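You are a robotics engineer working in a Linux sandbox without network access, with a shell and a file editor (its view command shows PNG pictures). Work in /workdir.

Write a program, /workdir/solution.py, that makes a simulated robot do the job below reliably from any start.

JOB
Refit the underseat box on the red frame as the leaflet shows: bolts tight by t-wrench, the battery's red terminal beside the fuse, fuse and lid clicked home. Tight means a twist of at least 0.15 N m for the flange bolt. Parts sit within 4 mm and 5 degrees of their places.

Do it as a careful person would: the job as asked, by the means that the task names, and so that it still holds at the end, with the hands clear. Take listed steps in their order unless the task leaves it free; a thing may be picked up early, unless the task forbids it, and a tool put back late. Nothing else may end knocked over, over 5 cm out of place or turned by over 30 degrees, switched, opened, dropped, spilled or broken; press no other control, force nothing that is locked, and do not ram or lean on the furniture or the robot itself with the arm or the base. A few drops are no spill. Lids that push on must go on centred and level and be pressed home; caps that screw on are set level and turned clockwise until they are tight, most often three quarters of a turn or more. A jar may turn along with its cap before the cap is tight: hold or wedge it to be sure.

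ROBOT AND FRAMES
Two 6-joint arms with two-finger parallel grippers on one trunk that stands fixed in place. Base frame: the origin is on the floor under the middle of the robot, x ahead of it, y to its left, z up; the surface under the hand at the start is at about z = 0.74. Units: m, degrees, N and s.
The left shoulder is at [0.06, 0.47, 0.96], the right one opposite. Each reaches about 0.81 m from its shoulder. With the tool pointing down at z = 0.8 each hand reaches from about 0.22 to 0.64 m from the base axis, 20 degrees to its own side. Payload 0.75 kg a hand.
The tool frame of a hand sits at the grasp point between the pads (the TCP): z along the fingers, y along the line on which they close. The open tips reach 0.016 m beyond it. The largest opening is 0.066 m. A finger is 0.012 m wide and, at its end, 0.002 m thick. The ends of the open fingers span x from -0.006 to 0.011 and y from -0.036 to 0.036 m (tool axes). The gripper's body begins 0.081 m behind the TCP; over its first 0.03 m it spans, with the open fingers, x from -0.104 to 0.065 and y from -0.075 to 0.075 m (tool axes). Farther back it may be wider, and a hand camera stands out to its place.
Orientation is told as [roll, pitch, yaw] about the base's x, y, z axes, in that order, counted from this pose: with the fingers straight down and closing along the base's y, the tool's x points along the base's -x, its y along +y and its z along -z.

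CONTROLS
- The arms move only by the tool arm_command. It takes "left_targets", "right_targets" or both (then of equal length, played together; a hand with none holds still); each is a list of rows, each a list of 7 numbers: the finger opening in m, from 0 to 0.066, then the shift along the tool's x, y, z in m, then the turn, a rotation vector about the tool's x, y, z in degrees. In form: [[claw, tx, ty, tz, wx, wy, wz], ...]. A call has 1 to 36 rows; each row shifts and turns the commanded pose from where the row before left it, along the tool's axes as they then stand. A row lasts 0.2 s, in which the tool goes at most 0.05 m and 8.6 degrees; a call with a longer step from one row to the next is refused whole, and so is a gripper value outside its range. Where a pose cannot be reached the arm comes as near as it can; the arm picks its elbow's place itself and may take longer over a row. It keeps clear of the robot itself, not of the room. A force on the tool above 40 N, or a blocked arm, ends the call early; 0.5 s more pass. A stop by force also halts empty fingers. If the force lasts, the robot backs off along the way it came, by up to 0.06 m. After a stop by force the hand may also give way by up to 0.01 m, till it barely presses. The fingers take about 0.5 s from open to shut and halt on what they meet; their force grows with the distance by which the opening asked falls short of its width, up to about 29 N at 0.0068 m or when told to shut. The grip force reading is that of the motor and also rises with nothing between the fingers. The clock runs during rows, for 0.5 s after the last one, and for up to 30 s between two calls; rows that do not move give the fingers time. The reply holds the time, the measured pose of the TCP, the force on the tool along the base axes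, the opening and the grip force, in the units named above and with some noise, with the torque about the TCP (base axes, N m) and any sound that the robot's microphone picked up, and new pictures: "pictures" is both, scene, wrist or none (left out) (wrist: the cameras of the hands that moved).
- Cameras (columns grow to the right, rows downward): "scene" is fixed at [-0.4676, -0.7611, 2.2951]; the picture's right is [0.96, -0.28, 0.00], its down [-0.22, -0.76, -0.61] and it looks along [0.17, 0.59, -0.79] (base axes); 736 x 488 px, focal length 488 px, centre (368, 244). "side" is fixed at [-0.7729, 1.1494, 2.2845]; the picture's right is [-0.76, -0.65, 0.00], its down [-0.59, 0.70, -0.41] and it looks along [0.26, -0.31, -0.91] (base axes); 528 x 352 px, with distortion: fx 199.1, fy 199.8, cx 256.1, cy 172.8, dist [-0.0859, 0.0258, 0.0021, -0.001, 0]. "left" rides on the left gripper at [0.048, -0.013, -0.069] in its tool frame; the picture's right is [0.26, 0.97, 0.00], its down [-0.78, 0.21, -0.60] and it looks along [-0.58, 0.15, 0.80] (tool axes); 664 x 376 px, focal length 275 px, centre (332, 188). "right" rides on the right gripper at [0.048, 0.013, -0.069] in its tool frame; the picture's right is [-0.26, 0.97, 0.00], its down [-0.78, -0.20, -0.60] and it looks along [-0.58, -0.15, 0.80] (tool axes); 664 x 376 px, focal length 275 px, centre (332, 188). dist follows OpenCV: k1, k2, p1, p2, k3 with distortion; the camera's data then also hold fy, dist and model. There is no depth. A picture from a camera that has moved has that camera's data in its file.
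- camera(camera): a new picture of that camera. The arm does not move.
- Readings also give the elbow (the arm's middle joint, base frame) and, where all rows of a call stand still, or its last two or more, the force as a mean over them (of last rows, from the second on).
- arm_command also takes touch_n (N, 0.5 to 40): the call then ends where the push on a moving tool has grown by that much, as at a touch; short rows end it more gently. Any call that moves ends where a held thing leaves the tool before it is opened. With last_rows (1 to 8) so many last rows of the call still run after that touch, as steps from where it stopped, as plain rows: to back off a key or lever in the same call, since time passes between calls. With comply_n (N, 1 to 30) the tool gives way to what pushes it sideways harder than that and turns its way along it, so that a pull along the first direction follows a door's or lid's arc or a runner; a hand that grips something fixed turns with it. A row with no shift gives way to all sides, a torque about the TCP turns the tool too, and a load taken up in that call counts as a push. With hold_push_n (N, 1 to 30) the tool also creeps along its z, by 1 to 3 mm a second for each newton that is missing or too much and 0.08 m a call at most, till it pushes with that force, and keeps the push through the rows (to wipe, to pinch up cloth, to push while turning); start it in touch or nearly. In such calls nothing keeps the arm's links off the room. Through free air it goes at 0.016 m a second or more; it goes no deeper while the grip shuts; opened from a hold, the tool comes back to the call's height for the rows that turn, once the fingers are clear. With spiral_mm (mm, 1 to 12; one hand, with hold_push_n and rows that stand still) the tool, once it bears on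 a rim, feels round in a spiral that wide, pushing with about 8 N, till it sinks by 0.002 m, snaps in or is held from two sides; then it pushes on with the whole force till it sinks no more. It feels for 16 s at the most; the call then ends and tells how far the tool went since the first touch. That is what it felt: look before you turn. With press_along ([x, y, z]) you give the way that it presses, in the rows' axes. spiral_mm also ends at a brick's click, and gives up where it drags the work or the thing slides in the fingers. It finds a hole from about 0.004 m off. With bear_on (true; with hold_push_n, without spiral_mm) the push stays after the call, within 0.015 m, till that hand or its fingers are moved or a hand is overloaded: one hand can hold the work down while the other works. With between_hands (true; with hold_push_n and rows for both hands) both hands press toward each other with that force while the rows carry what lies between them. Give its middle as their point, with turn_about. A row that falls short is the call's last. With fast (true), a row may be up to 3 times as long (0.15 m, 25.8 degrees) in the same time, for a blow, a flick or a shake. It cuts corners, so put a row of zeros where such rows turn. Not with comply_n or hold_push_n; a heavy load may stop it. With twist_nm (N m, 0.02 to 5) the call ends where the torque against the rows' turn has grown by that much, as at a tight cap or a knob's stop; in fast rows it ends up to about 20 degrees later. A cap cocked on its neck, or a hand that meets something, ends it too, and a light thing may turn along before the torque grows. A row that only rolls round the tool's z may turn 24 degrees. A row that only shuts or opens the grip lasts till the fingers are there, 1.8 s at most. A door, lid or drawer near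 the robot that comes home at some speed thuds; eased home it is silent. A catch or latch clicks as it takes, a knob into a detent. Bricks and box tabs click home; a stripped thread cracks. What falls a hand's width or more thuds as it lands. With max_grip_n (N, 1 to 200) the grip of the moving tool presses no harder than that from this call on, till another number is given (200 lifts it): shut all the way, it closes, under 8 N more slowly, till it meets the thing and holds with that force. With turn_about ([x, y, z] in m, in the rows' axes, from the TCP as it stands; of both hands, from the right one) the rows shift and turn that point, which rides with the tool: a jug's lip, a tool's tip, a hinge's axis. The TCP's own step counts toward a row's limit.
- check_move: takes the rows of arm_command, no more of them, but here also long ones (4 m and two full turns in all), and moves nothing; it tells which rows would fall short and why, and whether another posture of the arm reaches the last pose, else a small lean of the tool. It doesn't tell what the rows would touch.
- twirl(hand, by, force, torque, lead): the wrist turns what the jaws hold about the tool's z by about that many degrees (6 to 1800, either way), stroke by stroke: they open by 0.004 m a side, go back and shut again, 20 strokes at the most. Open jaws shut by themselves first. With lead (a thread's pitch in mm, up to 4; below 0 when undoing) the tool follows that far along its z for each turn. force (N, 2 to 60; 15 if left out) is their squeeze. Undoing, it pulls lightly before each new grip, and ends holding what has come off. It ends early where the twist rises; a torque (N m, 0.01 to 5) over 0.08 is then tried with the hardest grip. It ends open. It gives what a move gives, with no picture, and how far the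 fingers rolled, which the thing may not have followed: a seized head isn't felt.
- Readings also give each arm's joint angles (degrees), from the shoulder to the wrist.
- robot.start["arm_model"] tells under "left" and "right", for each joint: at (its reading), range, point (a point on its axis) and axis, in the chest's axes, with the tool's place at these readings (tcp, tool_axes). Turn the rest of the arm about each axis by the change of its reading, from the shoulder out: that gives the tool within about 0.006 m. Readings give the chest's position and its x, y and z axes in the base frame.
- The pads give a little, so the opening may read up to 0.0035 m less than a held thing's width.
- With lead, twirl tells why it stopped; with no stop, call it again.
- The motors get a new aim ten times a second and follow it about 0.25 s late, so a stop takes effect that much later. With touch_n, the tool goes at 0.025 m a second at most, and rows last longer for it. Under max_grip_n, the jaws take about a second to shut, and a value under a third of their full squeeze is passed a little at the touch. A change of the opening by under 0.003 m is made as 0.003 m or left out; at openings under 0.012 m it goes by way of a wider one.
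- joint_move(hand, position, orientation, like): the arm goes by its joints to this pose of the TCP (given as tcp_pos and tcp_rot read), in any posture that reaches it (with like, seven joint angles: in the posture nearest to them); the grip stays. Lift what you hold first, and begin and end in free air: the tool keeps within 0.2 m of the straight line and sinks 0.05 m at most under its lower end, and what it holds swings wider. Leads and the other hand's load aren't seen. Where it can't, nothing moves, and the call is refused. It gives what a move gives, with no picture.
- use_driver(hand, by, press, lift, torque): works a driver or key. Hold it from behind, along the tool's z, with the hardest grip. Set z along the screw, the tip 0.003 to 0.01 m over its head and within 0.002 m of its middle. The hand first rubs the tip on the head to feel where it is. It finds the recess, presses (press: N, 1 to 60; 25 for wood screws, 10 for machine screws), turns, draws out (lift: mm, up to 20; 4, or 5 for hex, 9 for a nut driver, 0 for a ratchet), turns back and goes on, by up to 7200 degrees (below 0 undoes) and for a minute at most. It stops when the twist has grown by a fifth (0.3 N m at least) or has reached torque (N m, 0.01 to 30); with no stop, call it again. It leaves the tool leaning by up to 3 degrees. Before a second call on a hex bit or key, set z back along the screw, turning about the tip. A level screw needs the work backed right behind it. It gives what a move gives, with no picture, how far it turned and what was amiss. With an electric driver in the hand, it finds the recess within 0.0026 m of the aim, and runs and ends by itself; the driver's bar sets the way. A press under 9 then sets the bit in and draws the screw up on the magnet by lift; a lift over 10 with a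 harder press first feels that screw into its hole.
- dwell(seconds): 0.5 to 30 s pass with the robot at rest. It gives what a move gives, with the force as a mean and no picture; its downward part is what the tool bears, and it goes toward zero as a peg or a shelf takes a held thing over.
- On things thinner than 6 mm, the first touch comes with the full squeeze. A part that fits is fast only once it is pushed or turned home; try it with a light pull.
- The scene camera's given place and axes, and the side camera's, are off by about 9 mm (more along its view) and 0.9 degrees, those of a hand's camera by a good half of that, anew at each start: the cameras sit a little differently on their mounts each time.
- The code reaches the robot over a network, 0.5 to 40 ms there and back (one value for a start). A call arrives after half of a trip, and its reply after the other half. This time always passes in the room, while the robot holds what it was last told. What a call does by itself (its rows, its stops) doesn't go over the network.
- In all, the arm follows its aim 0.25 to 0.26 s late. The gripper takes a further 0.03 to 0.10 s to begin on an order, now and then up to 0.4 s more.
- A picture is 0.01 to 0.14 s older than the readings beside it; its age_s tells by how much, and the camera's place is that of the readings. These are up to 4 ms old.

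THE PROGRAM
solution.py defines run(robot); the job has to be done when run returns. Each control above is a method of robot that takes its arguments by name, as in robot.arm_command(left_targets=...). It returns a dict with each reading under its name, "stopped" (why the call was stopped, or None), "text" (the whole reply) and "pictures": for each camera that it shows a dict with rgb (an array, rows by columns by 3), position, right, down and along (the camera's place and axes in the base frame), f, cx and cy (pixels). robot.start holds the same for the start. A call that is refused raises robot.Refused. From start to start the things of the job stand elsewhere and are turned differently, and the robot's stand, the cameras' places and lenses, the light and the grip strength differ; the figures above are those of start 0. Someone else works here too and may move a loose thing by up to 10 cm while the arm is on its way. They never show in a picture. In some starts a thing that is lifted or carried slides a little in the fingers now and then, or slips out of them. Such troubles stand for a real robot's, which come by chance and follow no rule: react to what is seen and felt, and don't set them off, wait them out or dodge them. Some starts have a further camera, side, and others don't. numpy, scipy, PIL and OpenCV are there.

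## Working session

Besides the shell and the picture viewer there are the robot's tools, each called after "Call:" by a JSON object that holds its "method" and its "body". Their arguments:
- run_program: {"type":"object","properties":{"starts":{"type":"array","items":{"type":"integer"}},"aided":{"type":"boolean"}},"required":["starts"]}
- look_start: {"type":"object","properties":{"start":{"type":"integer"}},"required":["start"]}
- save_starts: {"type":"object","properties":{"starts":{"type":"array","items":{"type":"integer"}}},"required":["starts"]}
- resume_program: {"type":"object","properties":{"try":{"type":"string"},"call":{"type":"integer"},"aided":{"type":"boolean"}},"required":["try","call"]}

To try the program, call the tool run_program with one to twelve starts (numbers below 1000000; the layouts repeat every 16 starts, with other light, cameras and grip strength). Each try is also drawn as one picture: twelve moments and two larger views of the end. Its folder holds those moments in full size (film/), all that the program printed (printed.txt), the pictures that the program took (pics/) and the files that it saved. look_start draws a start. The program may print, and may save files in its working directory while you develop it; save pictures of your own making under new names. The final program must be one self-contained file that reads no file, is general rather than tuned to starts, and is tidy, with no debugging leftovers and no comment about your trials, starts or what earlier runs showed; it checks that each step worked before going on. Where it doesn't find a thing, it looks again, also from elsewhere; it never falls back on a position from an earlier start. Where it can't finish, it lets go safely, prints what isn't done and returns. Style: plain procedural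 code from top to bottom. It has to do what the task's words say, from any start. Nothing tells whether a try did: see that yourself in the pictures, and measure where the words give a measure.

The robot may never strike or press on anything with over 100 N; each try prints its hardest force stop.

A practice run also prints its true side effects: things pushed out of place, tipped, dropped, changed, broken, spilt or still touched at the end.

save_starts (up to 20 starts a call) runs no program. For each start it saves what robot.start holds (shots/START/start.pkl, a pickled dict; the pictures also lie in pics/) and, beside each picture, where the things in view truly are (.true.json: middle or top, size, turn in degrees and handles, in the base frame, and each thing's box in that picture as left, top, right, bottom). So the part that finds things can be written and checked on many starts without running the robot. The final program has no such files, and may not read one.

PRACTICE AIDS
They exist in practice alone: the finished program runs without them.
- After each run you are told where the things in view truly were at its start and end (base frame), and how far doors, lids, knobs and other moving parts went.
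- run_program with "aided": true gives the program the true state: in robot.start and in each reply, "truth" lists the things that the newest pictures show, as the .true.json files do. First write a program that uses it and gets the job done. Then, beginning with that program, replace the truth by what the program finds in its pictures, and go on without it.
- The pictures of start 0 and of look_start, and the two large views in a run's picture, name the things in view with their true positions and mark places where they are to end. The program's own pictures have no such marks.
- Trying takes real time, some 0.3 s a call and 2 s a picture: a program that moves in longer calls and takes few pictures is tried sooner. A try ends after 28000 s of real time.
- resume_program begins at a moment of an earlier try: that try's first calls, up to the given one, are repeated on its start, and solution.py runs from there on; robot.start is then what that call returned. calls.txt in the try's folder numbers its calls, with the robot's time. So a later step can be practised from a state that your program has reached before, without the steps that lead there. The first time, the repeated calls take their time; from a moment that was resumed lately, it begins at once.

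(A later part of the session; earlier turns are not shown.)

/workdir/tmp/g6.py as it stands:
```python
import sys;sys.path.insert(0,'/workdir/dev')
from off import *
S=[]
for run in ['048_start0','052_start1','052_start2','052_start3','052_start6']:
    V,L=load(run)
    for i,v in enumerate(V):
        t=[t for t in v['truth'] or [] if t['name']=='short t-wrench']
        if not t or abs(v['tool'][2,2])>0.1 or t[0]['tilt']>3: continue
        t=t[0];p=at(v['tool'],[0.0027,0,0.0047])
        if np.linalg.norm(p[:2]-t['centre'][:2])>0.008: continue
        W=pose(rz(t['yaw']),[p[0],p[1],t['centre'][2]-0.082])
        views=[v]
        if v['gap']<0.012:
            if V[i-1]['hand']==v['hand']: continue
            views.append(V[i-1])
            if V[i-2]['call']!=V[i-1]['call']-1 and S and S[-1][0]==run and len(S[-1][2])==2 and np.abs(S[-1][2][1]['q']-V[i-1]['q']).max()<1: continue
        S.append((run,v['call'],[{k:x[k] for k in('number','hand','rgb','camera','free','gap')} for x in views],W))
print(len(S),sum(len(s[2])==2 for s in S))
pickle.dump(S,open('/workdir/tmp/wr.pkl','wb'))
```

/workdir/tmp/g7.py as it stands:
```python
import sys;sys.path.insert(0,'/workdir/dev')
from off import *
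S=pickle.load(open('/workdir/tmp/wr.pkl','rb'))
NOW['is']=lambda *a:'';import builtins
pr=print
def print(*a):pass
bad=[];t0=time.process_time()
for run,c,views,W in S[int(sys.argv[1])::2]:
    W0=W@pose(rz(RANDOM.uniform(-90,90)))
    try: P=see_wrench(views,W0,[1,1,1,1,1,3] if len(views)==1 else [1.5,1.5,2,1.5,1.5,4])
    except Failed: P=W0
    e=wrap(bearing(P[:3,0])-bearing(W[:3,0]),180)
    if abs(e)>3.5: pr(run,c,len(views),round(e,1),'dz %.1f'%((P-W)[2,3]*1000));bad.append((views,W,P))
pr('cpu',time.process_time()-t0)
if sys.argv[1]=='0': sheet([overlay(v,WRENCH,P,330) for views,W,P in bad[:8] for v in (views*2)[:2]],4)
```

View /workdir/tmp/a.png

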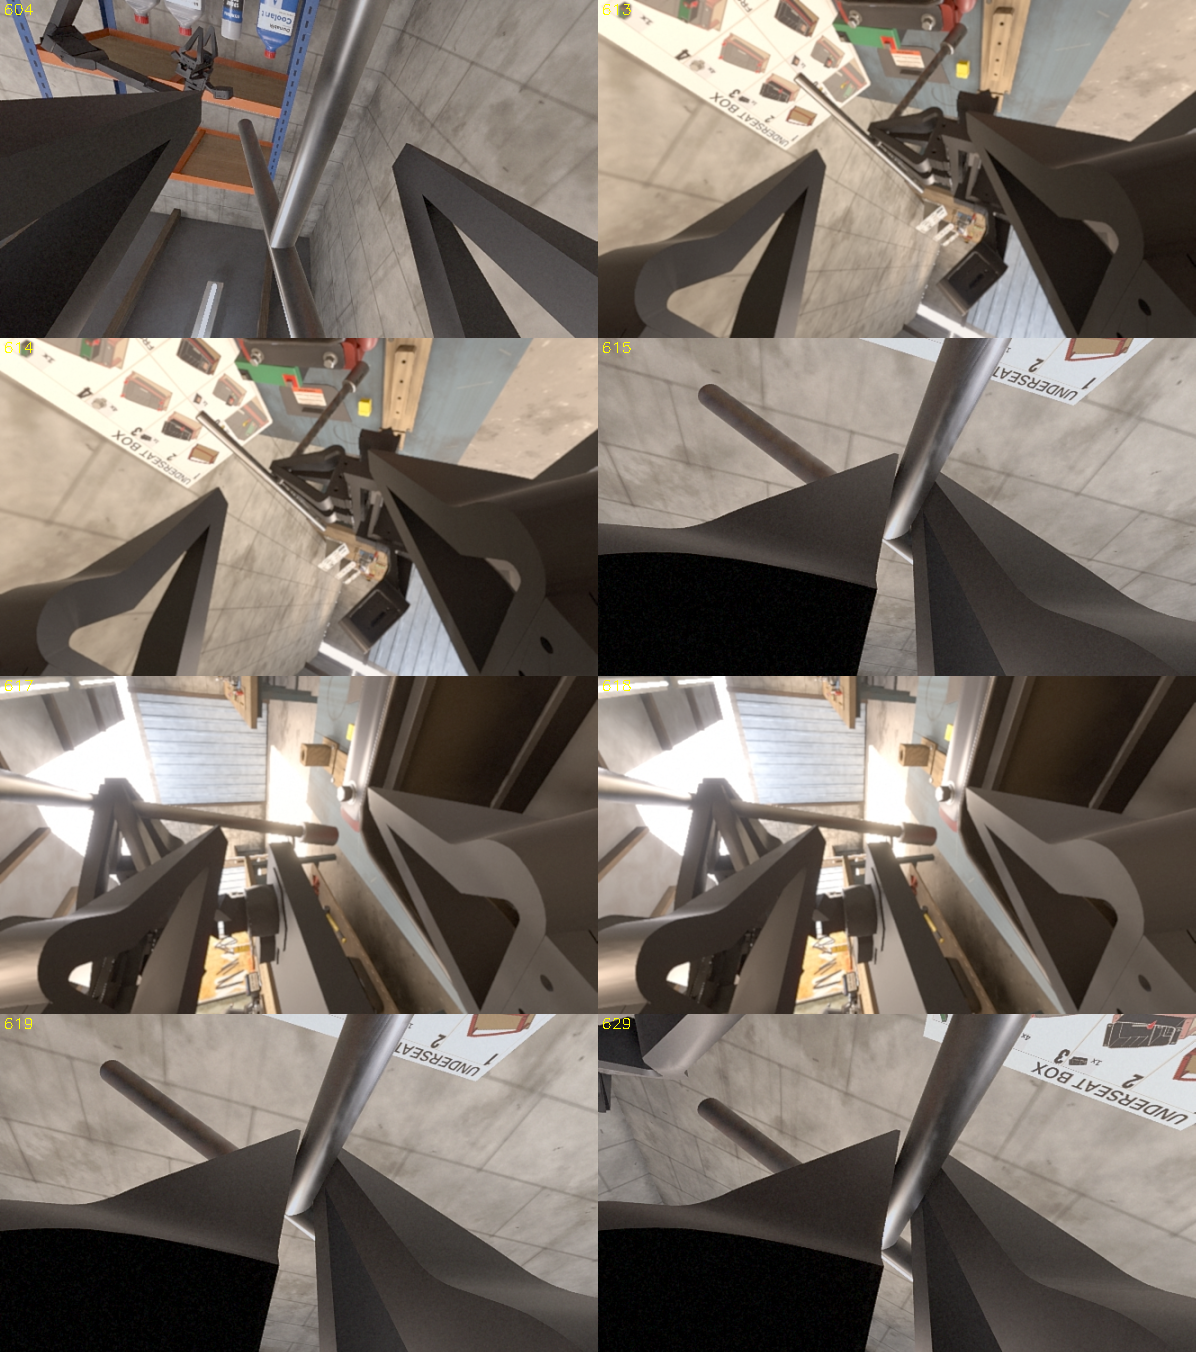

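```bash
cd /workdir && export OMP_NUM_THREADS=1; sed -i "s/'free','gap')/'free','gap','q')/" tmp/g6.py; python tmp/g6.py; python tmp/g7.py 0 & python tmp/g7.py 1; wait
```

```text
423 72
   wrench [447.7 232.4 900.6] tilt 1.1 az -119.7 yaw -10.5 0.47 
048_start0 24 2 82.5 dz -0.4
   wrench [445.3 232.  872.4] tilt 0.9 az -68.2 yaw 160.5 0.48 
   wrench [444.8 231.8 869.8] tilt 0.3 az 28.9 yaw -47.6 0.43 
   wrench [444.6 231.8 870.1] tilt 0.7 az 42.5 yaw 90.6 0.49 
   wrench [444.8 231.6 869.6] tilt 0.7 az 39.3 yaw -121.9 0.5 
   wrench [444.7 230.5 867.9] tilt 1.1 az 54.5 yaw -153.3 0.51 
   wrench [445.5 230.3 867.8] tilt 0.4 az 57.9 yaw 161.2 0.49 
   wrench [445.2 231.  866.4] tilt 0.6 az 64.6 yaw -51.3 0.44 
   wrench [445.3 229.4 866.6] tilt 0.5 az -48.6 yaw 93.9 0.49 
   wrench [445.  230.3 866.2] tilt 0.9 az 69.9 yaw -120.7 0.5 
   wrench [445.1 230.4 866. ] tilt 0.5 az 41.7 yaw 128.3 0.45 
   wrench [545.3 234.7 899.7] tilt 0.7 az 133.3 yaw 107.1 0.48 
   wrench [547.2 231.8 872.1] tilt 0.2 az -165.0 yaw 120.2 0.58 
   wrench [544.3 232.9 869.8] tilt 0.4 az 33.9 yaw -100.5 0.49 
   wrench [545.  231.4 869.6] tilt 0.4 az 51.1 yaw 37.1 0.52 
   wrench [545.5 230.8 868.9] tilt 0.3 az 62.1 yaw 171.1 0.52 
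   wrench [545.1 230.5 868.8] tilt 0.4 az 37.3 yaw -52.7 0.46 
   wrench [546.  230.5 868.5] tilt 0.3 az 104.3 yaw 84.0 0.5 
   wrench [545.4 231.2 867.2] tilt 0.3 az 96.4 yaw -136.2 0.51 
   wrench [545.4 230.9 868.8] tilt 0.7 az -35.9 yaw 4.8 0.55 
   wrench [545.2 230.4 865.6] tilt 0.4 az 43.6 yaw 143.0 0.48 
   wrench [545.6 230.1 865.4] tilt 0.6 az 83.8 yaw -19.1 0.53 
   wrench [357.2   0.2 905.5] tilt 2.0 az -48.4 yaw -82.7 0.35 
048_start0 334 2 5.3 dz 2.5
   wrench [ 411.3 -132.3  897.4] tilt 2.5 az 62.5 yaw 14.1 0.54 
048_start0 352 2 -56.9 dz -0.6
   wrench [ 409.8 -132.2  870.8] tilt 0.3 az -70.4 yaw 142.0 0.56 
   wrench [ 409.3 -132.4  870.8] tilt 0.6 az -8.8 yaw -77.6 0.6 
   wrench [ 409.3 -132.   868.9] tilt 0.4 az -24.7 yaw 58.7 0.59 
   wrench [ 409.3 -132.3  869. ] tilt 0.3 az -17.3 yaw -166.9 0.59 
   wrench [ 409.7 -132.5  866.7] tilt 0.2 az 175.4 yaw -20.5 0.59 
   wrench [ 410.6 -132.5  868.8] tilt 0.3 az -66.3 yaw 124.8 0.58 
   wrench [ 408.9 -132.6  867. ] tilt 0.1 az 40.1 yaw -90.8 0.56 
   wrench [ 408.4 -132.5  864.7] tilt 0.1 az 66.6 yaw 44.0 0.55 
   wrench [ 409.7 -132.3  866.4] tilt 0.4 az -24.9 yaw -176.0 0.55 
   wrench [ 409.5 -133.2  865.4] tilt 0.6 az -68.1 yaw 90.6 0.52 
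   wrench [ 581.6 -132.6  900.4] tilt 2.2 az -165.9 yaw 139.5 0.54 
048_start0 519 2 60.5 dz -0.6
   wrench [ 579.6 -131.9  871. ] tilt 0.4 az -129.7 yaw -6.9 0.58 
   wrench [ 580.  -132.5  869.5] tilt 0.3 az 168.4 yaw 130.1 0.58 
   wrench [ 579.9 -133.   870.2] tilt 0.5 az -16.5 yaw -91.7 0.57 
   wrench [ 580.2 -132.8  867.8] tilt 0.4 az 163.2 yaw 46.0 0.59 
   wrench [ 581.  -133.2  867.4] tilt 0.5 az 162.1 yaw -175.7 0.58 
   wrench [ 580.1 -132.6  867.8] tilt 0.1 az -149.0 yaw -32.0 0.61 
   wrench [ 580.3 -133.   866.4] tilt 0.3 az 172.6 yaw 105.3 0.63 
   wrench [ 580.7 -133.1  865.4] tilt 0.7 az 143.4 yaw -105.6 0.59 
   wrench [ 580.9 -133.   864.9] tilt 0.7 az 155.2 yaw 28.3 0.58 
   wrench [ 580.8 -132.8  895.1] tilt 1.3 az 155.8 yaw -100.4 0.37 
   wrench [ 582.4 -132.7  867.5] tilt 0.8 az 15.5 yaw -97.1 0.57 
   wrench [360.5  -0.5 905.6] tilt 2.2 az -120.9 yaw -92.4 0.31 
   wrench [494.4  80.9 897.8] tilt 0.6 az -42.2 yaw 29.0 0.53 
052_start1 457 2 29.0 dz -1.2
   wrench [496.   81.3 871.1] tilt 0.8 az -59.0 yaw -92.5 0.51 
   wrench [496.3  82.  871.4] tilt 0.8 az -77.7 yaw 42.9 0.46 
   wrench [496.1  81.6 870.3] tilt 0.6 az -30.9 yaw -173.0 0.51 
   wrench [496.9  81.6 870.4] tilt 0.4 az -115.5 yaw -42.7 0.45 
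   wrench [496.6  81.6 869. ] tilt 0.3 az -93.1 yaw 93.6 0.45 
   wrench [496.2  80.4 869.8] tilt 0.6 az -63.9 yaw -111.4 0.5 
   wrench [495.9  81.4 868.3] tilt 0.6 az -24.5 yaw -149.1 0.47 
   wrench [496.4  80.8 868.6] tilt 0.4 az -66.8 yaw 166.3 0.5 
   wrench [496.4  81.2 865.5] tilt 0.6 az 77.5 yaw -59.8 0.42 
   wrench [495.8  80.9 894.4] tilt 0.5 az 78.3 yaw -176.4 0.35 
   wrench [496.5  80.  866.9] tilt 0.4 az 24.8 yaw -177.0 0.54 
   wrench [599.5  81.2 902. ] tilt 1.5 az 150.0 yaw 165.6 0.47 
052_start1 628 2 3.6 dz -0.0
   wrench [597.   81.7 871.6] tilt 0.2 az -89.4 yaw -176.6 0.59 
   wrench [596.8  81.6 870.8] tilt 0.4 az -71.0 yaw -41.4 0.46 
   wrench [596.1  81.2 870.4] tilt 0.6 az -59.9 yaw 99.2 0.5 
   wrench [596.   81.2 870.4] tilt 1.0 az -56.2 yaw -127.2 0.47 
   wrench [596.3  80.8 869.5] tilt 0.6 az -57.0 yaw 13.5 0.53 
   wrench [596.4  81.9 868.5] tilt 0.5 az -70.5 yaw 151.9 0.47 
   wrench [596.1  81.2 869. ] tilt 0.6 az -41.4 yaw -71.4 0.45 
   wrench [596.1  81.1 868.5] tilt 1.2 az -60.8 yaw 73.9 0.5 
   wrench [596.1  81.6 868.4] tilt 1.2 az -68.0 yaw -151.7 0.51 
   wrench [596.   80.4 866.3] tilt 0.5 az -4.6 yaw 44.4 0.48 
   wrench [597.   81.1 894.4] tilt 0.5 az 82.7 yaw -152.8 0.5 
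052_start1 780 2 42.2 dz -1.6
   wrench [595.9  81.6 865.4] tilt 0.2 az 25.1 yaw -37.7 0.54 
   wrench [ 458.8 -283.8  898. ] tilt 0.8 az 91.7 yaw -107.0 0.44 
   wrench [ 461.6 -281.2  871. ] tilt 0.2 az -62.3 yaw -97.4 0.57 
   wrench [ 459.4 -281.7  870.1] tilt 0.9 az -44.8 yaw 34.9 0.54 
   wrench [ 460.3 -282.2  869.8] tilt 0.5 az -64.7 yaw 177.8 0.56 
   wrench [ 459.3 -281.6  869.3] tilt 0.5 az -51.5 yaw -44.3 0.55 
   wrench [ 460.4 -282.7  867.4] tilt 0.2 az -31.6 yaw 95.9 0.51 
   wrench [ 460.3 -282.7  868.3] tilt 0.9 az -38.4 yaw -128.7 0.53 
   wrench [ 460.4 -282.4  866.2] tilt 0.2 az -46.7 yaw 9.5 0.57 
   wrench [ 460.  -282.1  866.6] tilt 0.6 az -50.2 yaw 141.1 0.53 
   wrench [ 460.1 -282.5  867.4] tilt 1.0 az -34.6 yaw -83.2 0.53 
   wrench [ 460.5 -282.6  866.2] tilt 0.7 az -51.2 yaw 117.9 0.51 
   wrench [ 460.6 -282.4  893.8] tilt 1.0 az 122.0 yaw 99.5 0.47 
052_start1 963 2 40.5 dz -1.2
   wrench [ 458.6 -282.3  866.3] tilt 0.9 az -9.4 yaw 33.1 0.57 
   wrench [ 631.2 -282.3  901.3] tilt 0.4 az 111.9 yaw 27.3 0.49 
   wrench [ 630.1 -282.9  871.4] tilt 0.9 az -49.9 yaw -84.2 0.56 
   wrench [ 630.2 -283.1  870.9] tilt 1.0 az -43.7 yaw 50.9 0.55 
   wrench [ 630.3 -282.7  867.9] tilt 0.3 az -55.3 yaw -174.4 0.58 
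   wrench [ 630.7 -283.3  869.9] tilt 0.5 az -52.6 yaw -39.9 0.52 
   wrench [ 630.5 -283.5  867.8] tilt 0.5 az -14.4 yaw 93.6 0.55 
   wrench [ 630.2 -283.1  866.6] tilt 0.6 az -43.9 yaw -128.5 0.55 
   wrench [ 630.  -282.9  867.1] tilt 0.9 az -41.4 yaw 7.8 0.56 
   wrench [ 631.  -282.4  896.6] tilt 0.9 az -173.3 yaw 65.1 0.42 
   wrench [ 635.7 -282.3  892.9] tilt 2.3 az 2.8 yaw 23.8 0.4 
052_start1 1258 2 -12.2 dz -0.1
   wrench [ 629.9 -282.9  867.4] tilt 1.2 az -45.0 yaw -100.1 0.55 
   wrench [ 630.  -282.8  866.8] tilt 1.1 az -48.1 yaw 36.3 0.57 
   wrench [ 631.9 -284.7  866.2] tilt 0.1 az -78.0 yaw -112.5 0.54 
   wrench [ 629.2 -282.5  866. ] tilt 0.8 az -18.3 yaw -137.6 0.6 
   wrench [445.9 391.2 820.9] tilt 1.1 az -32.4 yaw -67.0 0.4 
   wrench [497.5  81.5 901.8] tilt 0.6 az -130.4 yaw -2.2 0.44 
   wrench [499.2  81.7 871.7] tilt 0.9 az 152.5 yaw 18.9 0.57 
   wrench [495.4  81.8 871.8] tilt 0.2 az -69.4 yaw 173.3 0.49 
   wrench [495.8  81.3 870.8] tilt 0.1 az 112.2 yaw -40.7 0.44 
   wrench [495.7  80.8 869. ] tilt 1.4 az -88.0 yaw 95.7 0.45 
   wrench [495.8  80.9 870.5] tilt 0.3 az -76.7 yaw -118.1 0.5 
   wrench [495.9  80.7 867.9] tilt 0.7 az 101.8 yaw 21.0 0.49 
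   wrench [495.8  80.8 868.3] tilt 0.3 az 90.4 yaw 156.5 0.49 
   wrench [495.6  80.9 867.5] tilt 0.8 az 94.5 yaw -63.5 0.43 
   wrench [495.5  81.  867.5] tilt 0.7 az -95.3 yaw 79.5 0.52 
   wrench [495.5  80.4 866.3] tilt 0.2 az 86.7 yaw -119.4 0.51 
   wrench [498.3  82.9 894.4] tilt 1.2 az 118.4 yaw -178.1 0.4 
   wrench [496.3  81.  866.1] tilt 0.6 az 41.7 yaw -177.3 0.56 
   wrench [599.2  83.6 903. ] tilt 0.6 az 163.5 yaw 165.2 0.45 
   wrench [595.5  82.3 872.2] tilt 0.1 az 114.4 yaw 178.9 0.59 
   wrench [595.7  81.  869.9] tilt 0.7 az 83.3 yaw -43.7 0.48 
   wrench [595.6  81.7 871.2] tilt 0.5 az -16.4 yaw 90.0 0.53 
   wrench [595.2  81.9 870. ] tilt 0.5 az -41.6 yaw -127.8 0.49 
   wrench [595.4  82.6 869.9] tilt 0.5 az -70.2 yaw 15.9 0.53 
   wrench [595.3  82.  868.1] tilt 0.3 az -15.4 yaw 157.1 0.51 
   wrench [595.5  82.1 867.4] tilt 0.4 az 51.9 yaw -64.1 0.45 
   wrench [595.2  81.  866.6] tilt 0.6 az 49.3 yaw 79.9 0.52 
   wrench [596.   83.5 865.7] tilt 0.3 az -125.3 yaw -145.0   wrench [446.3 231.6 901. ] tilt 0.7 az -26.9 yaw -93.6 0.42 
   wrench [444.1 232.2 870.8] tilt 0.8 az -19.6 yaw -90.5 0.58 
   wrench [444.5 231.5 870. ] tilt 0.9 az 53.7 yaw 56.5 0.51 
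   wrench [444.6 231.9 868.2] tilt 0.7 az 54.6 yaw -156.6 0.55 
   wrench [445.6 230.9 869.3] tilt 0.1 az 65.4 yaw -18.4 0.48 
   wrench [445.1 230.7 868.7] tilt 0.7 az 68.3 yaw 132.4 0.43 
   wrench [445.2 228.3 868.5] tilt 0.8 az 65.5 yaw -87.2 0.5 
   wrench [444.8 230.3 868.2] tilt 1.0 az 56.0 yaw 58.4 0.49 
   wrench [444.5 230.8 866.4] tilt 0.8 az 49.7 yaw -155.9 0.53 
   wrench [445.5 231.2 867.8] tilt 0.7 az -49.6 yaw -16.8 0.5 
   wrench [445.4 231.3 866.4] tilt 0.3 az 37.3 yaw 134.6 0.43 
   wrench [445.3 231.  866.3] tilt 0.3 az -31.4 yaw 102.4 0.46 
   wrench [545.8 234.4 900.2] tilt 0.6 az 153.5 yaw 106.5 0.39 
   wrench [545.  231.9 871.1] tilt 0.4 az -28.4 yaw 11.0 0.54 
   wrench [545.1 230.9 869. ] tilt 0.4 az 41.7 yaw 145.3 0.5 
   wrench [544.9 230.5 869. ] tilt 0.9 az -41.0 yaw -73.9 0.5 
   wrench [545.8 230.7 869.3] tilt 0.4 az 122.9 yaw 60.2 0.54 
   wrench [544.7 229.5 869. ] tilt 1.0 az 55.7 yaw -163.8 0.52 
   wrench [544.9 231.7 867.1] tilt 0.5 az -6.2 yaw -24.7 0.51 
   wrench [545.9 231.3 866.5] tilt 1.2 az -71.1 yaw 113.8 0.46 
   wrench [545.7 231.1 866.5] tilt 0.4 az 105.4 yaw -104.7 0.51 
   wrench [545.5 230.  866.7] tilt 0.7 az 65.9 yaw 36.5 0.51 
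   wrench [545.1 231.6 866.9] tilt 0.5 az -21.6 yaw -50.6 0.55 
   wrench [ 411.3 -133.2  896.9] tilt 2.6 az 66.0 yaw -109.5 0.43 
   wrench [ 409.1 -134.4  871.9] tilt 1.2 az 32.6 yaw -103.9 0.54 
   wrench [ 409.1 -132.3  870.9] tilt 0.8 az -13.7 yaw 33.1 0.59 
   wrench [ 409.4 -132.2  870.2] tilt 0.2 az -136.9 yaw 170.3 0.53 
   wrench [ 409.2 -132.6  868.6] tilt 0.1 az 45.1 yaw -57.1 0.59 
   wrench [ 409.3 -132.   867.8] tilt 0.2 az -82.9 yaw 80.8 0.56 
   wrench [ 409.4 -132.5  868. ] tilt 0.4 az -20.6 yaw -120.9 0.57 
   wrench [ 409.6 -132.7  867.7] tilt 0.4 az 4.5 yaw 14.1 0.58 
   wrench [ 409.2 -132.2  867.3] tilt 0.1 az 3.0 yaw 161.0 0.56 
   wrench [ 408.8 -132.4  865.8] tilt 0.2 az 37.5 yaw -64.9 0.61 
   wrench [ 410.4 -132.4  866.6] tilt 0.2 az -51.8 yaw 117.0 0.61 
   wrench [ 581.2 -132.6  900.9] tilt 1.6 az -164.2 yaw 77.5 0.46 
   wrench [ 580.7 -131.6  872.9] tilt 0.3 az -126.3 yaw 96.0 0.58 
   wrench [ 580.3 -132.8  869.8] tilt 0.3 az 146.9 yaw -118.2 0.58 
   wrench [ 579.5 -132.5  870.6] tilt 0.5 az -26.6 yaw 21.8 0.59 
   wrench [ 579.5 -132.5  869.9] tilt 0.2 az -177.0 yaw 157.1 0.56 
   wrench [ 579.3 -132.2  868.1] tilt 0.1 az -15.8 yaw -64.2 0.61 
   wrench [ 579.5 -132.5  866.8] tilt 0.2 az 144.6 yaw 73.4 0.58 
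   wrench [ 579.9 -132.4  866.4] tilt 0.3 az -165.7 yaw -141.9 0.57 
   wrench [ 580.5 -133.3  867.3] tilt 0.3 az -1.0 yaw -3.6 0.58 
   wrench [ 579.6 -132.4  866.9] tilt 0.2 az -146.8 yaw 140.7 0.57 
   wrench [ 580.3 -132.8  866.5] tilt 0.2 az -48.0 yaw -41.5 0.58 
   wrench [ 581.  -132.6  894.9] tilt 1.0 az 170.0 yaw 178.3 0.51 
048_start0 656 2 -81.7 dz -0.1
   wrench [ 580.2 -132.2  866.4] tilt 0.2 az -1.0 yaw -125.9 0.56 
   wrench [494.3  80.  896.8] tilt 0.4 az 54.4 yaw -0.2 0.41 
   wrench [495.9  82.4 871.7] tilt 0.3 az 85.2 yaw 21.7 0.56 
   wrench [496.5  82.1 871.9] tilt 0.7 az -76.7 yaw 152.5 0.47 
   wrench [496.3  81.9 870.4] tilt 0.2 az -33.5 yaw -59.4 0.42 
   wrench [496.2  81.1 869.7] tilt 0.7 az -69.9 yaw 71.6 0.49 
   wrench [496.3  80.3 870.4] tilt 0.3 az -11.1 yaw -155.8 0.51 
   wrench [496.5  80.9 869. ] tilt 0.2 az -38.6 yaw -8.7 0.52 
   wrench [496.   79.9 867.1] tilt 0.7 az 60.7 yaw 136.3 0.42 
   wrench [496.4  80.  866.5] tilt 0.3 az 18.6 yaw -83.4 0.43 
   wrench [496.   80.4 865.8] tilt 0.6 az 67.4 yaw 52.0 0.48 
   wrench [496.4  79.5 866.2] tilt 0.3 az 58.6 yaw -120.8 0.49 
   wrench [495.   80.3 896.2] tilt 1.1 az 53.0 yaw -178.6 0.4 
   wrench [495.3  82.2 865.4] tilt 0.4 az 9.6 yaw 159.2 0.54 
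   wrench [599.6  80.8 901.8] tilt 1.2 az 147.5 yaw 150.3 0.45 
052_start1 632 2 -11.7 dz -1.2
   wrench [596.2  80.  871.8] tilt 0.7 az -56.9 yaw 70.4 0.51 
   wrench [596.3  81.8 870.9] tilt 0.9 az -70.4 yaw -153.8 0.53 
   wrench [596.3  80.8 870.5] tilt 0.5 az -40.2 yaw -12.9 0.53 
   wrench [596.2  82.  869.1] tilt 0.5 az -33.6 yaw 126.5 0.41 
   wrench [596.1  81.6 869.1] tilt 0.9 az -59.7 yaw -101.1 0.49 
   wrench [596.1  80.7 870.4] tilt 1.2 az -69.9 yaw 38.6 0.51 
   wrench [595.8  82.1 868. ] tilt 1.0 az -55.8 yaw 179.3 0.52 
   wrench [596.5  81.1 865.9] tilt 0.2 az -3.3 yaw -38.2 0.46 
   wrench [596.3  81.7 866.2] tilt 0.9 az -62.8 yaw 99.5 0.49 
   wrench [597.9  81.8 894.6] tilt 0.4 az -106.7 yaw -18.2 0.41 
   wrench [597.   80.6 866.2] tilt 0.2 az 60.5 yaw -7.4 0.58 
   wrench [359.9  -0.7 903.1] tilt 0.7 az 108.7 yaw -65.1 0.43 
   wrench [ 458.4 -283.6  898.4] tilt 0.7 az 75.3 yaw -106.5 0.47 
   wrench [ 460.3 -282.3  869.7] tilt 0.4 az -56.3 yaw 147.8 0.52 
   wrench [ 460.  -282.6  869.5] tilt 0.4 az -36.6 yaw -69.1 0.53 
   wrench [ 460.  -282.2  868.6] tilt 0.4 az -46.1 yaw 63.2 0.56 
   wrench [ 460.3 -282.3  868.5] tilt 0.6 az -39.2 yaw -152.2 0.55 
   wrench [ 459.8 -281.9  867.8] tilt 0.6 az -49.2 yaw -17.3 0.54 
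   wrench [ 459.6 -281.9  867.3] tilt 0.4 az -44.1 yaw 119.7 0.51 
   wrench [ 459.8 -281.8  866.5] tilt 0.8 az -40.2 yaw -105.5 0.54 
   wrench [ 459.5 -281.8  866. ] tilt 1.0 az -35.1 yaw 31.1 0.55 
   wrench [ 460.1 -281.8  866.3] tilt 0.8 az -57.2 yaw 163.7 0.53 
   wrench [ 460.  -282.1  894.9] tilt 0.5 az 118.0 yaw 59.1 0.48 
   wrench [ 460.1 -282.2  867.5] tilt 0.8 az -4.4 yaw 61.1 0.57 
   wrench [ 631.3 -282.6  901.3] tilt 0.7 az 111.2 yaw 27.2 0.52 
   wrench [ 628.3 -282.8  870.8] tilt 0.9 az -16.1 yaw 32.6 0.59 
   wrench [ 629.9 -282.6  869. ] tilt 0.5 az -39.0 yaw 163.3 0.55 
   wrench [ 630.4 -283.1  870.7] tilt 0.9 az -54.2 yaw -62.1 0.56 
   wrench [ 630.7 -283.7  868.7] tilt 0.7 az -45.1 yaw 70.7 0.56 
   wrench [ 630.9 -283.4  868.3] tilt 0.5 az -59.8 yaw -152.7 0.58 
   wrench [ 630.3 -283.   867.4] tilt 0.7 az -39.0 yaw -14.9 0.55 
   wrench [ 630.5 -283.1  866.9] tilt 0.5 az -52.1 yaw 119.2 0.55 
   wrench [ 631.7 -282.7  896.6] tilt 1.3 az 161.1 yaw 9.9 0.44 
052_start1 1101 2 -56.1 dz -0.4
   wrench [ 628.5 -281.7  873.5] tilt 0.1 az -44.8 yaw 30.4 0.48 
052_start1 1117 2 -5.6 dz -1.5
   wrench [ 632.7 -283.6  866.3] tilt 0.8 az -175.3 yaw 14.5 0.59 
   wrench [ 630.6 -283.2  865.1] tilt 0.1 az -37.8 yaw 149.4 0.56 
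   wrench [ 630.2 -283.3  866.5] tilt 0.8 az -44.5 yaw -78.8 0.55 
   wrench [ 628.8 -283.   866.6] tilt 1.1 az 0.9 yaw -130.9 0.6 
   wrench [361.4   0.9 902. ] tilt 1.6 az -115.2 yaw -90.7 0.43 
   wrench [445.8 390.8 820.2] tilt 0.6 az 0.2 yaw -68.7 0.45 
   wrench [497.6  81.9 902.4] tilt 1.0 az -117.1 yaw -120.9 0.51 
052_start2 497 2 61.1 dz 0.4
   wrench [495.7  82.4 872. ] tilt 0.2 az 48.6 yaw -81.5 0.44 
   wrench [495.3  81.  871.5] tilt 0.3 az -2.3 yaw 71.5 0.5 
   wrench [495.9  79.9 869.6] tilt 1.0 az 92.8 yaw -151.7 0.49 
   wrench [495.6  81.9 869.8] tilt 0.2 az -87.3 yaw -9.2 0.49 
   wrench [495.7  81.7 868.8] tilt 0.3 az 118.6 yaw 133.5 0.45 
   wrench [495.   79.3 868.5] tilt 0.5 az -66.4 yaw -91.8 0.49 
   wrench [495.7  81.2 867.4] tilt 0.4 az 79.8 yaw 50.2 0.48 
   wrench [495.4  81.1 867.2] tilt 0.3 az 40.8 yaw -172.5 0.51 
   wrench [495.9  80.4 867.2] tilt 0.4 az 115.1 yaw -30.0 0.48 
   wrench [496.1  79.3 867. ] tilt 0.2 az 168.9 yaw -121.2 0.5 
   wrench [498.5  83.8 894.5] tilt 0.9 az 151.1 yaw 131.7 0.46 
052_start2 679 2 -49.3 dz -0.5
   wrench [495.4  82.9 865.5] tilt 0.1 az -77.8 yaw 156.9 0.56 
   wrench [598.8  82.9 904.3] tilt 0.7 az 127.0 yaw 130.5 0.44 
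052_start2 721 2 -32.5 dz 1.3
   wrench [595.5  80.6 871.5] tilt 0.4 az 62.6 yaw 64.1 0.49 
   wrench [595.5  81.6 871.4] tilt 0.3 az -14.1 yaw -155.5 0.52 
   wrench [595.4  81.5 870. ] tilt 0.3 az 6.0 yaw -24.9 0.49 
   wrench [595.5  81.8 869.5] tilt 0.1 az 59.0 yaw 129.0 0.44 
   wrench [595.   80.9 868.6] tilt 0.4 az 39.4 yaw -98.3 0.53 
   wrench [596.   81.8 869. ] tilt 0.1 az -106.0 yaw 46.1 0.5 
   wrench [595.1  81.7 867.9] tilt 0.4 az -1.3 yaw -170.9 0.54 
   wrench [595.   82.9 867.2] tilt 0.8 az -54.7 yaw -32.0 0.5 
   wrench [595.   81.3 866.8] tilt 0.4 az 34.4 yaw 103.8 0.49 
   wrench [595.2  80.6 866.2] tilt 0.6 az 45.6 yaw 42.4 0.49 
   wrench [596.3  83.5 896.5] tilt 1.7 az 102.1 yaw -17.2 0.47 
   wrench [596.4  82.  867.2] tilt 0.1 az 128.8 yaw -38.5 0.56 
   wrench [ 465.  -279.4  901. ] tilt 0.5 az -87.2 yaw -116.2 0.44 
052_start2 911 2 -9.2 dz 0.0
   wrench [ 461.5 -281.8  870.4] tilt 0.3 az 176.4 yaw 158.8 0.54 
   wrench [ 460.4 -281.   870.6] tilt 0.4 az -71.8 yaw -63.0 0.51 
   wrench [ 461.4 -282.   868.6] tilt 0.3 az 139.2 yaw 87.5 0.53 
   wrench [ 461.4 -281.5  867.8] tilt 0.4 az -162.5 yaw -135.0 0.53 
   wrench [ 460.4 -280.2  868.8] tilt 0.7 az -72.0 yaw 0.4 0.55 
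   wrench [ 461.1 -281.3  868.1] tilt 0.2 az -98.4 yaw 136.1 0.54 
   wrench [ 461.1 -281.6  867. ] tilt 0.1 az 175.1 yaw -88.4 0.54 
   wrench [ 460.8 -281.3  866.4] tilt 0.3 az -93.5 yaw 61.6 0.55 
   wrench [ 461.2 -281.6  866. ] tilt 0.2 az -101.0 yaw -163.2 0.55 
   wrench [ 462.1 -279.7  897.5] tilt 0.4 az -81.7 yaw -164.2 0.46 
   wrench [ 462.1 -280.7  866.4] tilt 0.5 az -159.0 yaw -158.6 0.57 
   wrench [ 631.3 -282.1  898.4] tilt 0.8 az -140.2 yaw 165.0 0.48 
   wrench [ 632.4 -281.7  870.3] tilt 0.7 az 161.2 yaw 142.4 0.59 
   wrench [ 630.8 -280.9  871.4] tilt 0.5 az -54.4 yaw -82.9 0.55 
   wrench [ 631.7 -282.1  869.1] tilt 0.3 az 126.1 yaw 44.6 0.53 
   wrench [ 631.3 -281.7  868.5] tilt 0.1 az -160.6 yaw -174.1 0.56 
   wrench [ 631.7 -282.   867.5] tilt 0.6 az 148.7 yaw -35.7 0.53 
   wrench [ 631.3 -281.5  868.3] tilt 0.2 az -77.3 yaw 101.3 0.54 
   wrench [ 631.2 -281.3  866.5] tilt 0.2 az 179.8 yaw -122.7 0.59 
   wrench [ 631.1 -282.6  867. ] tilt 0.4 az -13.5 yaw 13.8 0.55 
   wrench [ 631.5 -281.7  866.4] tilt 0.2 az -177.9 yaw 151.4 0.54 
   wrench [ 630.9 -281.2  865.1] tilt 0.2 az -139.8 yaw 1.3 0.58 
   wrench [359.1   0.4 901.7] tilt 0.6 az -51.9 yaw 20.8 0.47 
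   wrench [446.5 390.5 821.4] tilt 0.6 az 138.8 yaw 44.0 0.41 
   wrench [441.8 230.8 901.9] tilt 1.2 az 141.7 yaw 14.6 0.45 
   wrench [444.7 233.1 870.9] tilt 0.6 az -88.0 yaw -83.8 0.49 
   wrench [444.7 232.  870.6] tilt 0.2 az 70.9 yaw 48.2 0.49 
   wrench [444.9 232.3 868.5] tilt 0.3 az 54.0 yaw -177.1 0.52 
   wrench [445.  231.8 868.9] tilt 0.2 az 10.1 yaw -37.5 0.46 
   wrench [444.9 231.4 868.6] tilt 0.3 az 50.7 yaw -77.1 0.43 
   wrench [445.  232.  867.9] tilt 0.1 az 55.0 yaw -113.0 0.45 
   wrench [445.3 232.6 867.5] tilt 0.4 az -121.9 yaw 27.2 0.5 
   wrench [444.6 232.3 866.6] tilt 0.3 az -28.1 yaw 165.5 0.5 
   wrench [444.7 232.5 866.8] tilt 0.5 az -65.6 yaw -50.8 0.41 
   wrench [447.  233.3 898.1] tilt 0.9 az 115.4 yaw -168.9 0.41 
   wrench [444.3 232.6 865.6] tilt 0.5 az 84.5 yaw -164.4 0.53 
   wrench [546.  234.  899.7] tilt 0.8 az 129.9 yaw 149.1 0.47 
052_start3 649 2 -25.9 dz -0.3
   wrench [541.4 230.5 897.4] tilt 1.0 az 33.2 yaw 176.7 0.44 
052_start3 823 2 4.7 dz 0.4
   wrench [545.7 232.1 871.2] tilt 0.2 az 117.6 yaw -14.5 0.54 
   wrench [544.2 231.7 869.9] tilt 0.5 az 30.8 yaw -59.2 0.44 
   wrench [544.4 231.8 870.6] tilt 0.4 az 22.9 yaw 77.8 0.44 
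   wrench [544.4 230.9 868.2] tilt 1.0 az 78.6 yaw -153.3 0.51 
   wrench [544.6 230.4 867.8] tilt 0.8 az 64.4 yaw -14.7 0.49 
   wrench [544.4 231.1 868.2] tilt 0.6 az 9.4 yaw 124.7 0.44 
   wrench [545.2 231.4 866.9] tilt 0.4 az 114.2 yaw -97.3 0.46 
   wrench [544.7 231.2 867.2] tilt 0.4 az 54.8 yaw 37.4 0.51 
   wrench [544.6 232.2 866.8] tilt 0.4 az -34.3 yaw 170.1 0.51 
   wrench [544.4 230.9 866.3] tilt 0.5 az 46.6 yaw 30.2 0.5 
   wrench [359.6  -2.7 907.6] tilt 0.5 az -140.5 yaw -39.7 0.41 
   wrench [ 405.1 -131.   902.9] tilt 1.2 az 8.0 yaw -154.6 0.37 
052_start3 988 2 -76.6 dz -1.1
   wrench [ 409.3 -132.   869.6] tilt 0.2 az -156.3 yaw 163.5 0.58 
   wrench [ 409.7 -132.4  870. ] tilt 0.2 az 178.0 yaw -62.2 0.57 
   wrench [ 407.6 -131.7  869.8] tilt 0.9 az -27.3 yaw 73.4 0.6 
   wrench [ 409.9 -132.5  869.8] tilt 0.2 az -137.1 yaw -151.1 0.56 
   wrench [ 409.4 -132.1  867. ] tilt 0.4 az -142.2 yaw -20.6 0.57 
   wrench [ 408.8 -131.9  867.7] tilt 0.1 az -35.3 yaw 115.0 0.59 
   wrench [ 409.2 -131.9  866.7] tilt 0.4 az -58.5 yaw -111.3 0.58 
   wrench [ 411.  -132.7  865.6] tilt 0.6 az 163.7 yaw 22.9 0.54 
   wrench [ 409.9 -132.2  866.4] tilt 0.2 az -92.5 yaw 156.2 0.57 
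   wrench [ 409.2 -132.3  896.5] tilt 0.2 az 68.7 yaw 76.1 0.39 
   wrench [ 411.5 -132.   867.4] tilt 0.4 az 68.3 yaw 82.8 0.6 
   wrench [ 580.4 -134.3  900.5] tilt 0.5 az 132.5 yaw 45.9 0.47 
   wrench [ 583.1 -134.1  870.6] tilt 0.6 az 147.0 yaw 18.8 0.58 
   wrench [ 578.6 -131.8  870.2] tilt 0.7 az -34.0 yaw 152.8 0.61 
   wrench [ 578.3 -132.1  869.8] tilt 0.5 az -32.8 yaw -57.0 0.6 
   wrench [ 579.1 -132.1  868.6] tilt 0.3 az -37.7 yaw -102.0 0.57 
   wrench [ 578.3 -131.4  867.7] tilt 0.5 az -32.4 yaw 43.9 0.58 
   wrench [ 579.5 -131.9  868.1] tilt 0.2 az -72.4 yaw 2.8 0.58 
   wrench [ 579.  -131.8  866.5] tilt 0.2 az -158.0 yaw 135.5 0.57 
   wrench [ 578.6 -131.9  866.7] tilt 0.7 az -25.3 yaw -84.9 0.6 
   wrench [ 578.8 -132.1  865. ] tilt 0.2 az 0.7 yaw 52.0 0.59 
   wrench [ 579.6 -132.3  865.2] tilt 0.3 az -4.0 yaw -121.4 0.55 
   wrench [360.8   2.7 905.5] tilt 1.3 az -127.6 yaw -118.2 0.41 
   wrench [395.3 543.5 818.3] tilt 0.5 az -55.1 yaw -100.6 0.38 
   wrench [498.3 181.3 899.2] tilt 0.7 az 164.7 yaw 34.3 0.48 
052_start6 485 2 22.3 dz -0.8
   wrench [498.5 182.1 871.8] tilt 0.1 az 26.2 yaw 103.0 0.49 
   wrench [498.4 181.3 870.6] tilt 0.4 az -13.7 yaw 60.7 0.48 
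   wrench [498.8 180.7 868.9] tilt 0.5 az 68.9 yaw -164.5 0.51 
   wrench [498.3 180.3 868.3] tilt 0.5 az 54.4 yaw -30.9 0.45 
   wrench [498.8 181.9 868.2] tilt 0.3 az -52.2 yaw 106.1 0.49 
   wrench [498.5 179.7 869.3] tilt 0.6 az 54.5 yaw -112.7 0.46 
   wrench [498.4 179.8 866.8] tilt 0.8 az 66.3 yaw 29.5 0.49 
   wrench [498.1 181.6 867.5] tilt 0.7 az -32.5 yaw 165.2 0.48 
   wrench [498.7 181.2 866.8] tilt 0.3 az -42.1 yaw -61.5 0.46 
cpu 19.713089902
 0.46 
   wrench [596.7  85.2 895.5] tilt 0.8 az 124.2 yaw -14.4 0.4 
   wrench [597.4  80.4 865.6] tilt 0.5 az 149.5 yaw -14.7 0.58 
   wrench [359.9  -1.  903.7] tilt 1.0 az 127.2 yaw -66.7 0.45 
   wrench [ 464.9 -279.7  901.9] tilt 0.7 az -170.1 yaw -70.7 0.48 
052_start2 915 2 36.3 dz 0.9
   wrench [ 461.1 -281.5  869.4] tilt 0.1 az -104.2 yaw 48.7 0.54 
   wrench [ 461.1 -281.3  870. ] tilt 0.2 az -64.2 yaw -166.6 0.56 
   wrench [ 461.5 -281.7  868.8] tilt 0.4 az 174.0 yaw -22.2 0.52 
   wrench [ 461.6 -282.1  867.7] tilt 0.5 az 160.8 yaw 113.0 0.5 
   wrench [ 461.  -281.5  868.2] tilt 0.3 az -24.6 yaw -110.7 0.55 
   wrench [ 461.1 -281.5  866.1] tilt 0.1 az -57.8 yaw 23.2 0.55 
   wrench [ 461.2 -281.3  867.2] tilt 0.2 az -109.7 yaw 167.2 0.52 
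   wrench [ 461.1 -281.   866.7] tilt 0.5 az -93.0 yaw -50.7 0.49 
   wrench [ 461.4 -281.6  865.4] tilt 0.5 az 156.8 yaw 135.7 0.52 
   wrench [ 462.2 -280.5  897.7] tilt 0.3 az 176.5 yaw -163.9 0.52 
   wrench [ 461.6 -281.9  865.5] tilt 0.3 az 154.6 yaw 171.7 0.57 
   wrench [ 632.3 -282.   898.3] tilt 0.5 az 179.0 yaw 163.9 0.41 
   wrench [ 631.4 -281.9  869.9] tilt 0.3 az 150.9 yaw 31.3 0.57 
   wrench [ 631.1 -281.5  870.2] tilt 0.2 az -169.7 yaw 158.2 0.54 
   wrench [ 634.3 -283.8  867.8] tilt 2.9 az -51.9 yaw -53.1 0.54 
052_start2 1127 1 11.9 dz -1.2
   wrench [ 631.8 -282.   868.3] tilt 0.3 az 167.5 yaw 74.7 0.53 
   wrench [ 631.3 -281.7  867.9] tilt 0.2 az 159.6 yaw -145.8 0.56 
   wrench [ 633.6 -283.4  868.7] tilt 3.0 az -48.6 yaw 129.1 0.45 
052_start2 1163 1 -40.9 dz 0.7
   wrench [ 634.2 -283.9  867.4] tilt 2.3 az -52.8 yaw 129.4 0.49 
052_start2 1175 1 5.4 dz 0.4
   wrench [ 631.9 -282.1  865.7] tilt 0.4 az 156.7 yaw -96.5 0.54 
   wrench [ 631.5 -282.   866. ] tilt 0.2 az 125.5 yaw 40.5 0.54 
   wrench [ 631.8 -282.2  865.6] tilt 0.3 az 129.3 yaw -28.5 0.55 
   wrench [446.4 391.1 819.4] tilt 2.0 az -37.0 yaw 46.6 0.2 
   wrench [441.9 230.4 900.9] tilt 1.0 az 131.7 yaw 14.7 0.39 
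   wrench [445.9 233.  870. ] tilt 0.8 az 148.9 yaw -152.1 0.58 
   wrench [444.6 233.3 870.8] tilt 0.7 az -58.5 yaw 162.4 0.48 
   wrench [444.9 232.  869.2] tilt 0.2 az 62.3 yaw -66.1 0.48 
   wrench [444.8 232.2 870.3] tilt 0.7 az -69.7 yaw 74.4 0.49 
   wrench [444.7 231.7 867.7] tilt 0.7 az 81.3 yaw 31.9 0.5 
   wrench [445.1 232.8 868.6] tilt 0.4 az -77.6 yaw -7.4 0.52 
   wrench [445.1 231.7 866.8] tilt 0.4 az 84.7 yaw 134.1 0.45 
   wrench [445.1 231.5 866.7] tilt 0.5 az -67.1 yaw -82.2 0.49 
   wrench [445.  232.9 866.1] tilt 0.0 az -48.6 yaw 58.2 0.5 
   wrench [445.3 231.7 865.8] tilt 0.2 az -75.6 yaw -109.7 0.47 
   wrench [446.6 232.8 899.4] tilt 0.9 az 84.3 yaw -168.3 0.44 
   wrench [443.6 232.7 866.4] tilt 0.5 az -1.2 yaw 168.5 0.6 
   wrench [545.6 233.5 901.3] tilt 1.1 az 115.2 yaw -113.4 0.47 
052_start3 653 2 71.6 dz 0.3
   wrench [543.  232.4 896.6] tilt 0.7 az -106.2 yaw 118.8 0.52 
052_start3 827 2 -53.2 dz -0.4
   wrench [544.2 232.1 871. ] tilt 0.7 az 33.6 yaw 51.3 0.5 
   wrench [544.  230.9 870.7] tilt 0.6 az 11.7 yaw -169.2 0.51 
   wrench [544.9 231.2 868.8] tilt 0.6 az 82.0 yaw -40.0 0.43 
   wrench [544.6 231.5 868.9] tilt 0.3 az -6.3 yaw 94.1 0.48 
   wrench [544.8 231.3 869.8] tilt 0.4 az -5.5 yaw -122.5 0.49 
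   wrench [544.3 230.8 866.5] tilt 0.8 az 63.0 yaw 12.7 0.5 
   wrench [544.6 230.9 867.5] tilt 0.4 az 47.5 yaw 153.2 0.46 
   wrench [544.4 229.9 865.8] tilt 0.6 az -13.7 yaw -75.9 0.46 
   wrench [544.1 231.7 867.9] tilt 1.0 az -32.3 yaw 60.8 0.5 
   wrench [544.4 232.9 866.3] tilt 0.6 az -170.3 yaw -1.2 0.61 
   wrench [ 406.3 -131.   904.3] tilt 0.5 az 87.6 yaw -78.2 0.32 
   wrench [ 410.1 -131.9  871.4] tilt 0.2 az -177.4 yaw -80.8 0.56 
   wrench [ 410.1 -132.1  869. ] tilt 0.7 az 167.5 yaw 49.9 0.56 
   wrench [ 409.2 -132.2  870.5] tilt 0.1 az -68.3 yaw -175.0 0.55 
   wrench [ 410.3 -132.6  869.4] tilt 0.7 az 169.3 yaw -37.6 0.53 
   wrench [ 410.5 -132.6  868.6] tilt 0.2 az 164.5 yaw 94.5 0.56 
   wrench [ 410.3 -132.5  867.4] tilt 0.4 az -170.8 yaw -131.4 0.54 
   wrench [ 409.1 -132.2  867.1] tilt 0.2 az -92.7 yaw 1.6 0.58 
   wrench [ 408.4 -131.8  866.8] tilt 0.2 az -68.9 yaw 136.1 0.57 
   wrench [ 410.2 -132.5  865.9] tilt 0.2 az -84.5 yaw -90.1 0.56 
   wrench [ 408.8 -132.   865.7] tilt 0.4 az -41.3 yaw 137.3 0.56 
   wrench [ 409.  -132.6  895.9] tilt 0.6 az 122.0 yaw -170.6 0.42 
052_start3 1127 2 -68.6 dz -1.1
   wrench [ 410.7 -131.4  866.5] tilt 0.4 az 71.7 yaw 56.9 0.58 
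   wrench [ 580.9 -134.3  900.6] tilt 1.2 az 135.8 yaw 131.8 0.51 
052_start3 1167 2 84.8 dz -1.4
   wrench [ 578.8 -131.9  871.2] tilt 0.9 az -43.7 yaw -94.3 0.57 
   wrench [ 578.4 -131.7  869.8] tilt 0.7 az -44.4 yaw 45.8 0.6 
   wrench [ 578.2 -131.6  869.7] tilt 0.7 az -32.2 yaw 10.5 0.59 
   wrench [ 579.  -132.   868.7] tilt 0.3 az -35.6 yaw -30.5 0.62 
   wrench [ 578.6 -131.8  867.7] tilt 0.4 az -62.5 yaw 115.5 0.62 
   wrench [ 579.2 -132.7  866.9] tilt 0.1 az 41.6 yaw -109.2 0.6 
   wrench [ 578.5 -132.1  866.9] tilt 0.6 az -24.2 yaw 20.9 0.57 
   wrench [ 578.6 -131.9  865.9] tilt 0.2 az -42.5 yaw 164.0 0.59 
   wrench [ 578.7 -131.9  866.5] tilt 0.4 az -39.8 yaw -59.5 0.62 
   wrench [ 579.3 -132.8  866.1] tilt 0.1 az 61.2 yaw -149.8 0.56 
   wrench [393.6 544.5 817.7] tilt 0.6 az -35.2 yaw -99.8 0.44 
   wrench [498.1 180.9 898.2] tilt 1.4 az 151.5 yaw 11.4 0.38 
   wrench [502.6 180.3 871.7] tilt 0.7 az 129.0 yaw 35.5 0.46 
   wrench [498.6 181.8 870.5] tilt 0.3 az -52.2 yaw 171.6 0.51 
   wrench [498.7 181.5 869. ] tilt 0.2 az 14.4 yaw -52.4 0.48 
   wrench [498.7 180.8 869.5] tilt 0.2 az 38.6 yaw 81.8 0.48 
   wrench [498.5 180.5 867.6] tilt 0.9 az 72.3 yaw -138.9 0.52 
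   wrench [498.5 181.5 867.8] tilt 0.3 az -10.1 yaw 0.1 0.48 
   wrench [498.5 180.9 867.1] tilt 0.3 az 57.6 yaw 134.5 0.46 
   wrench [498.2 179.3 868.1] tilt 0.7 az -33.0 yaw -81.7 0.47 
   wrench [498.6 181.  866.4] tilt 0.3 az 44.3 yaw 53.0 0.5 
   wrench [498.8 181.4 867. ] tilt 0.6 az -61.5 yaw -109.4 0.47 
cpu 19.321776088
```

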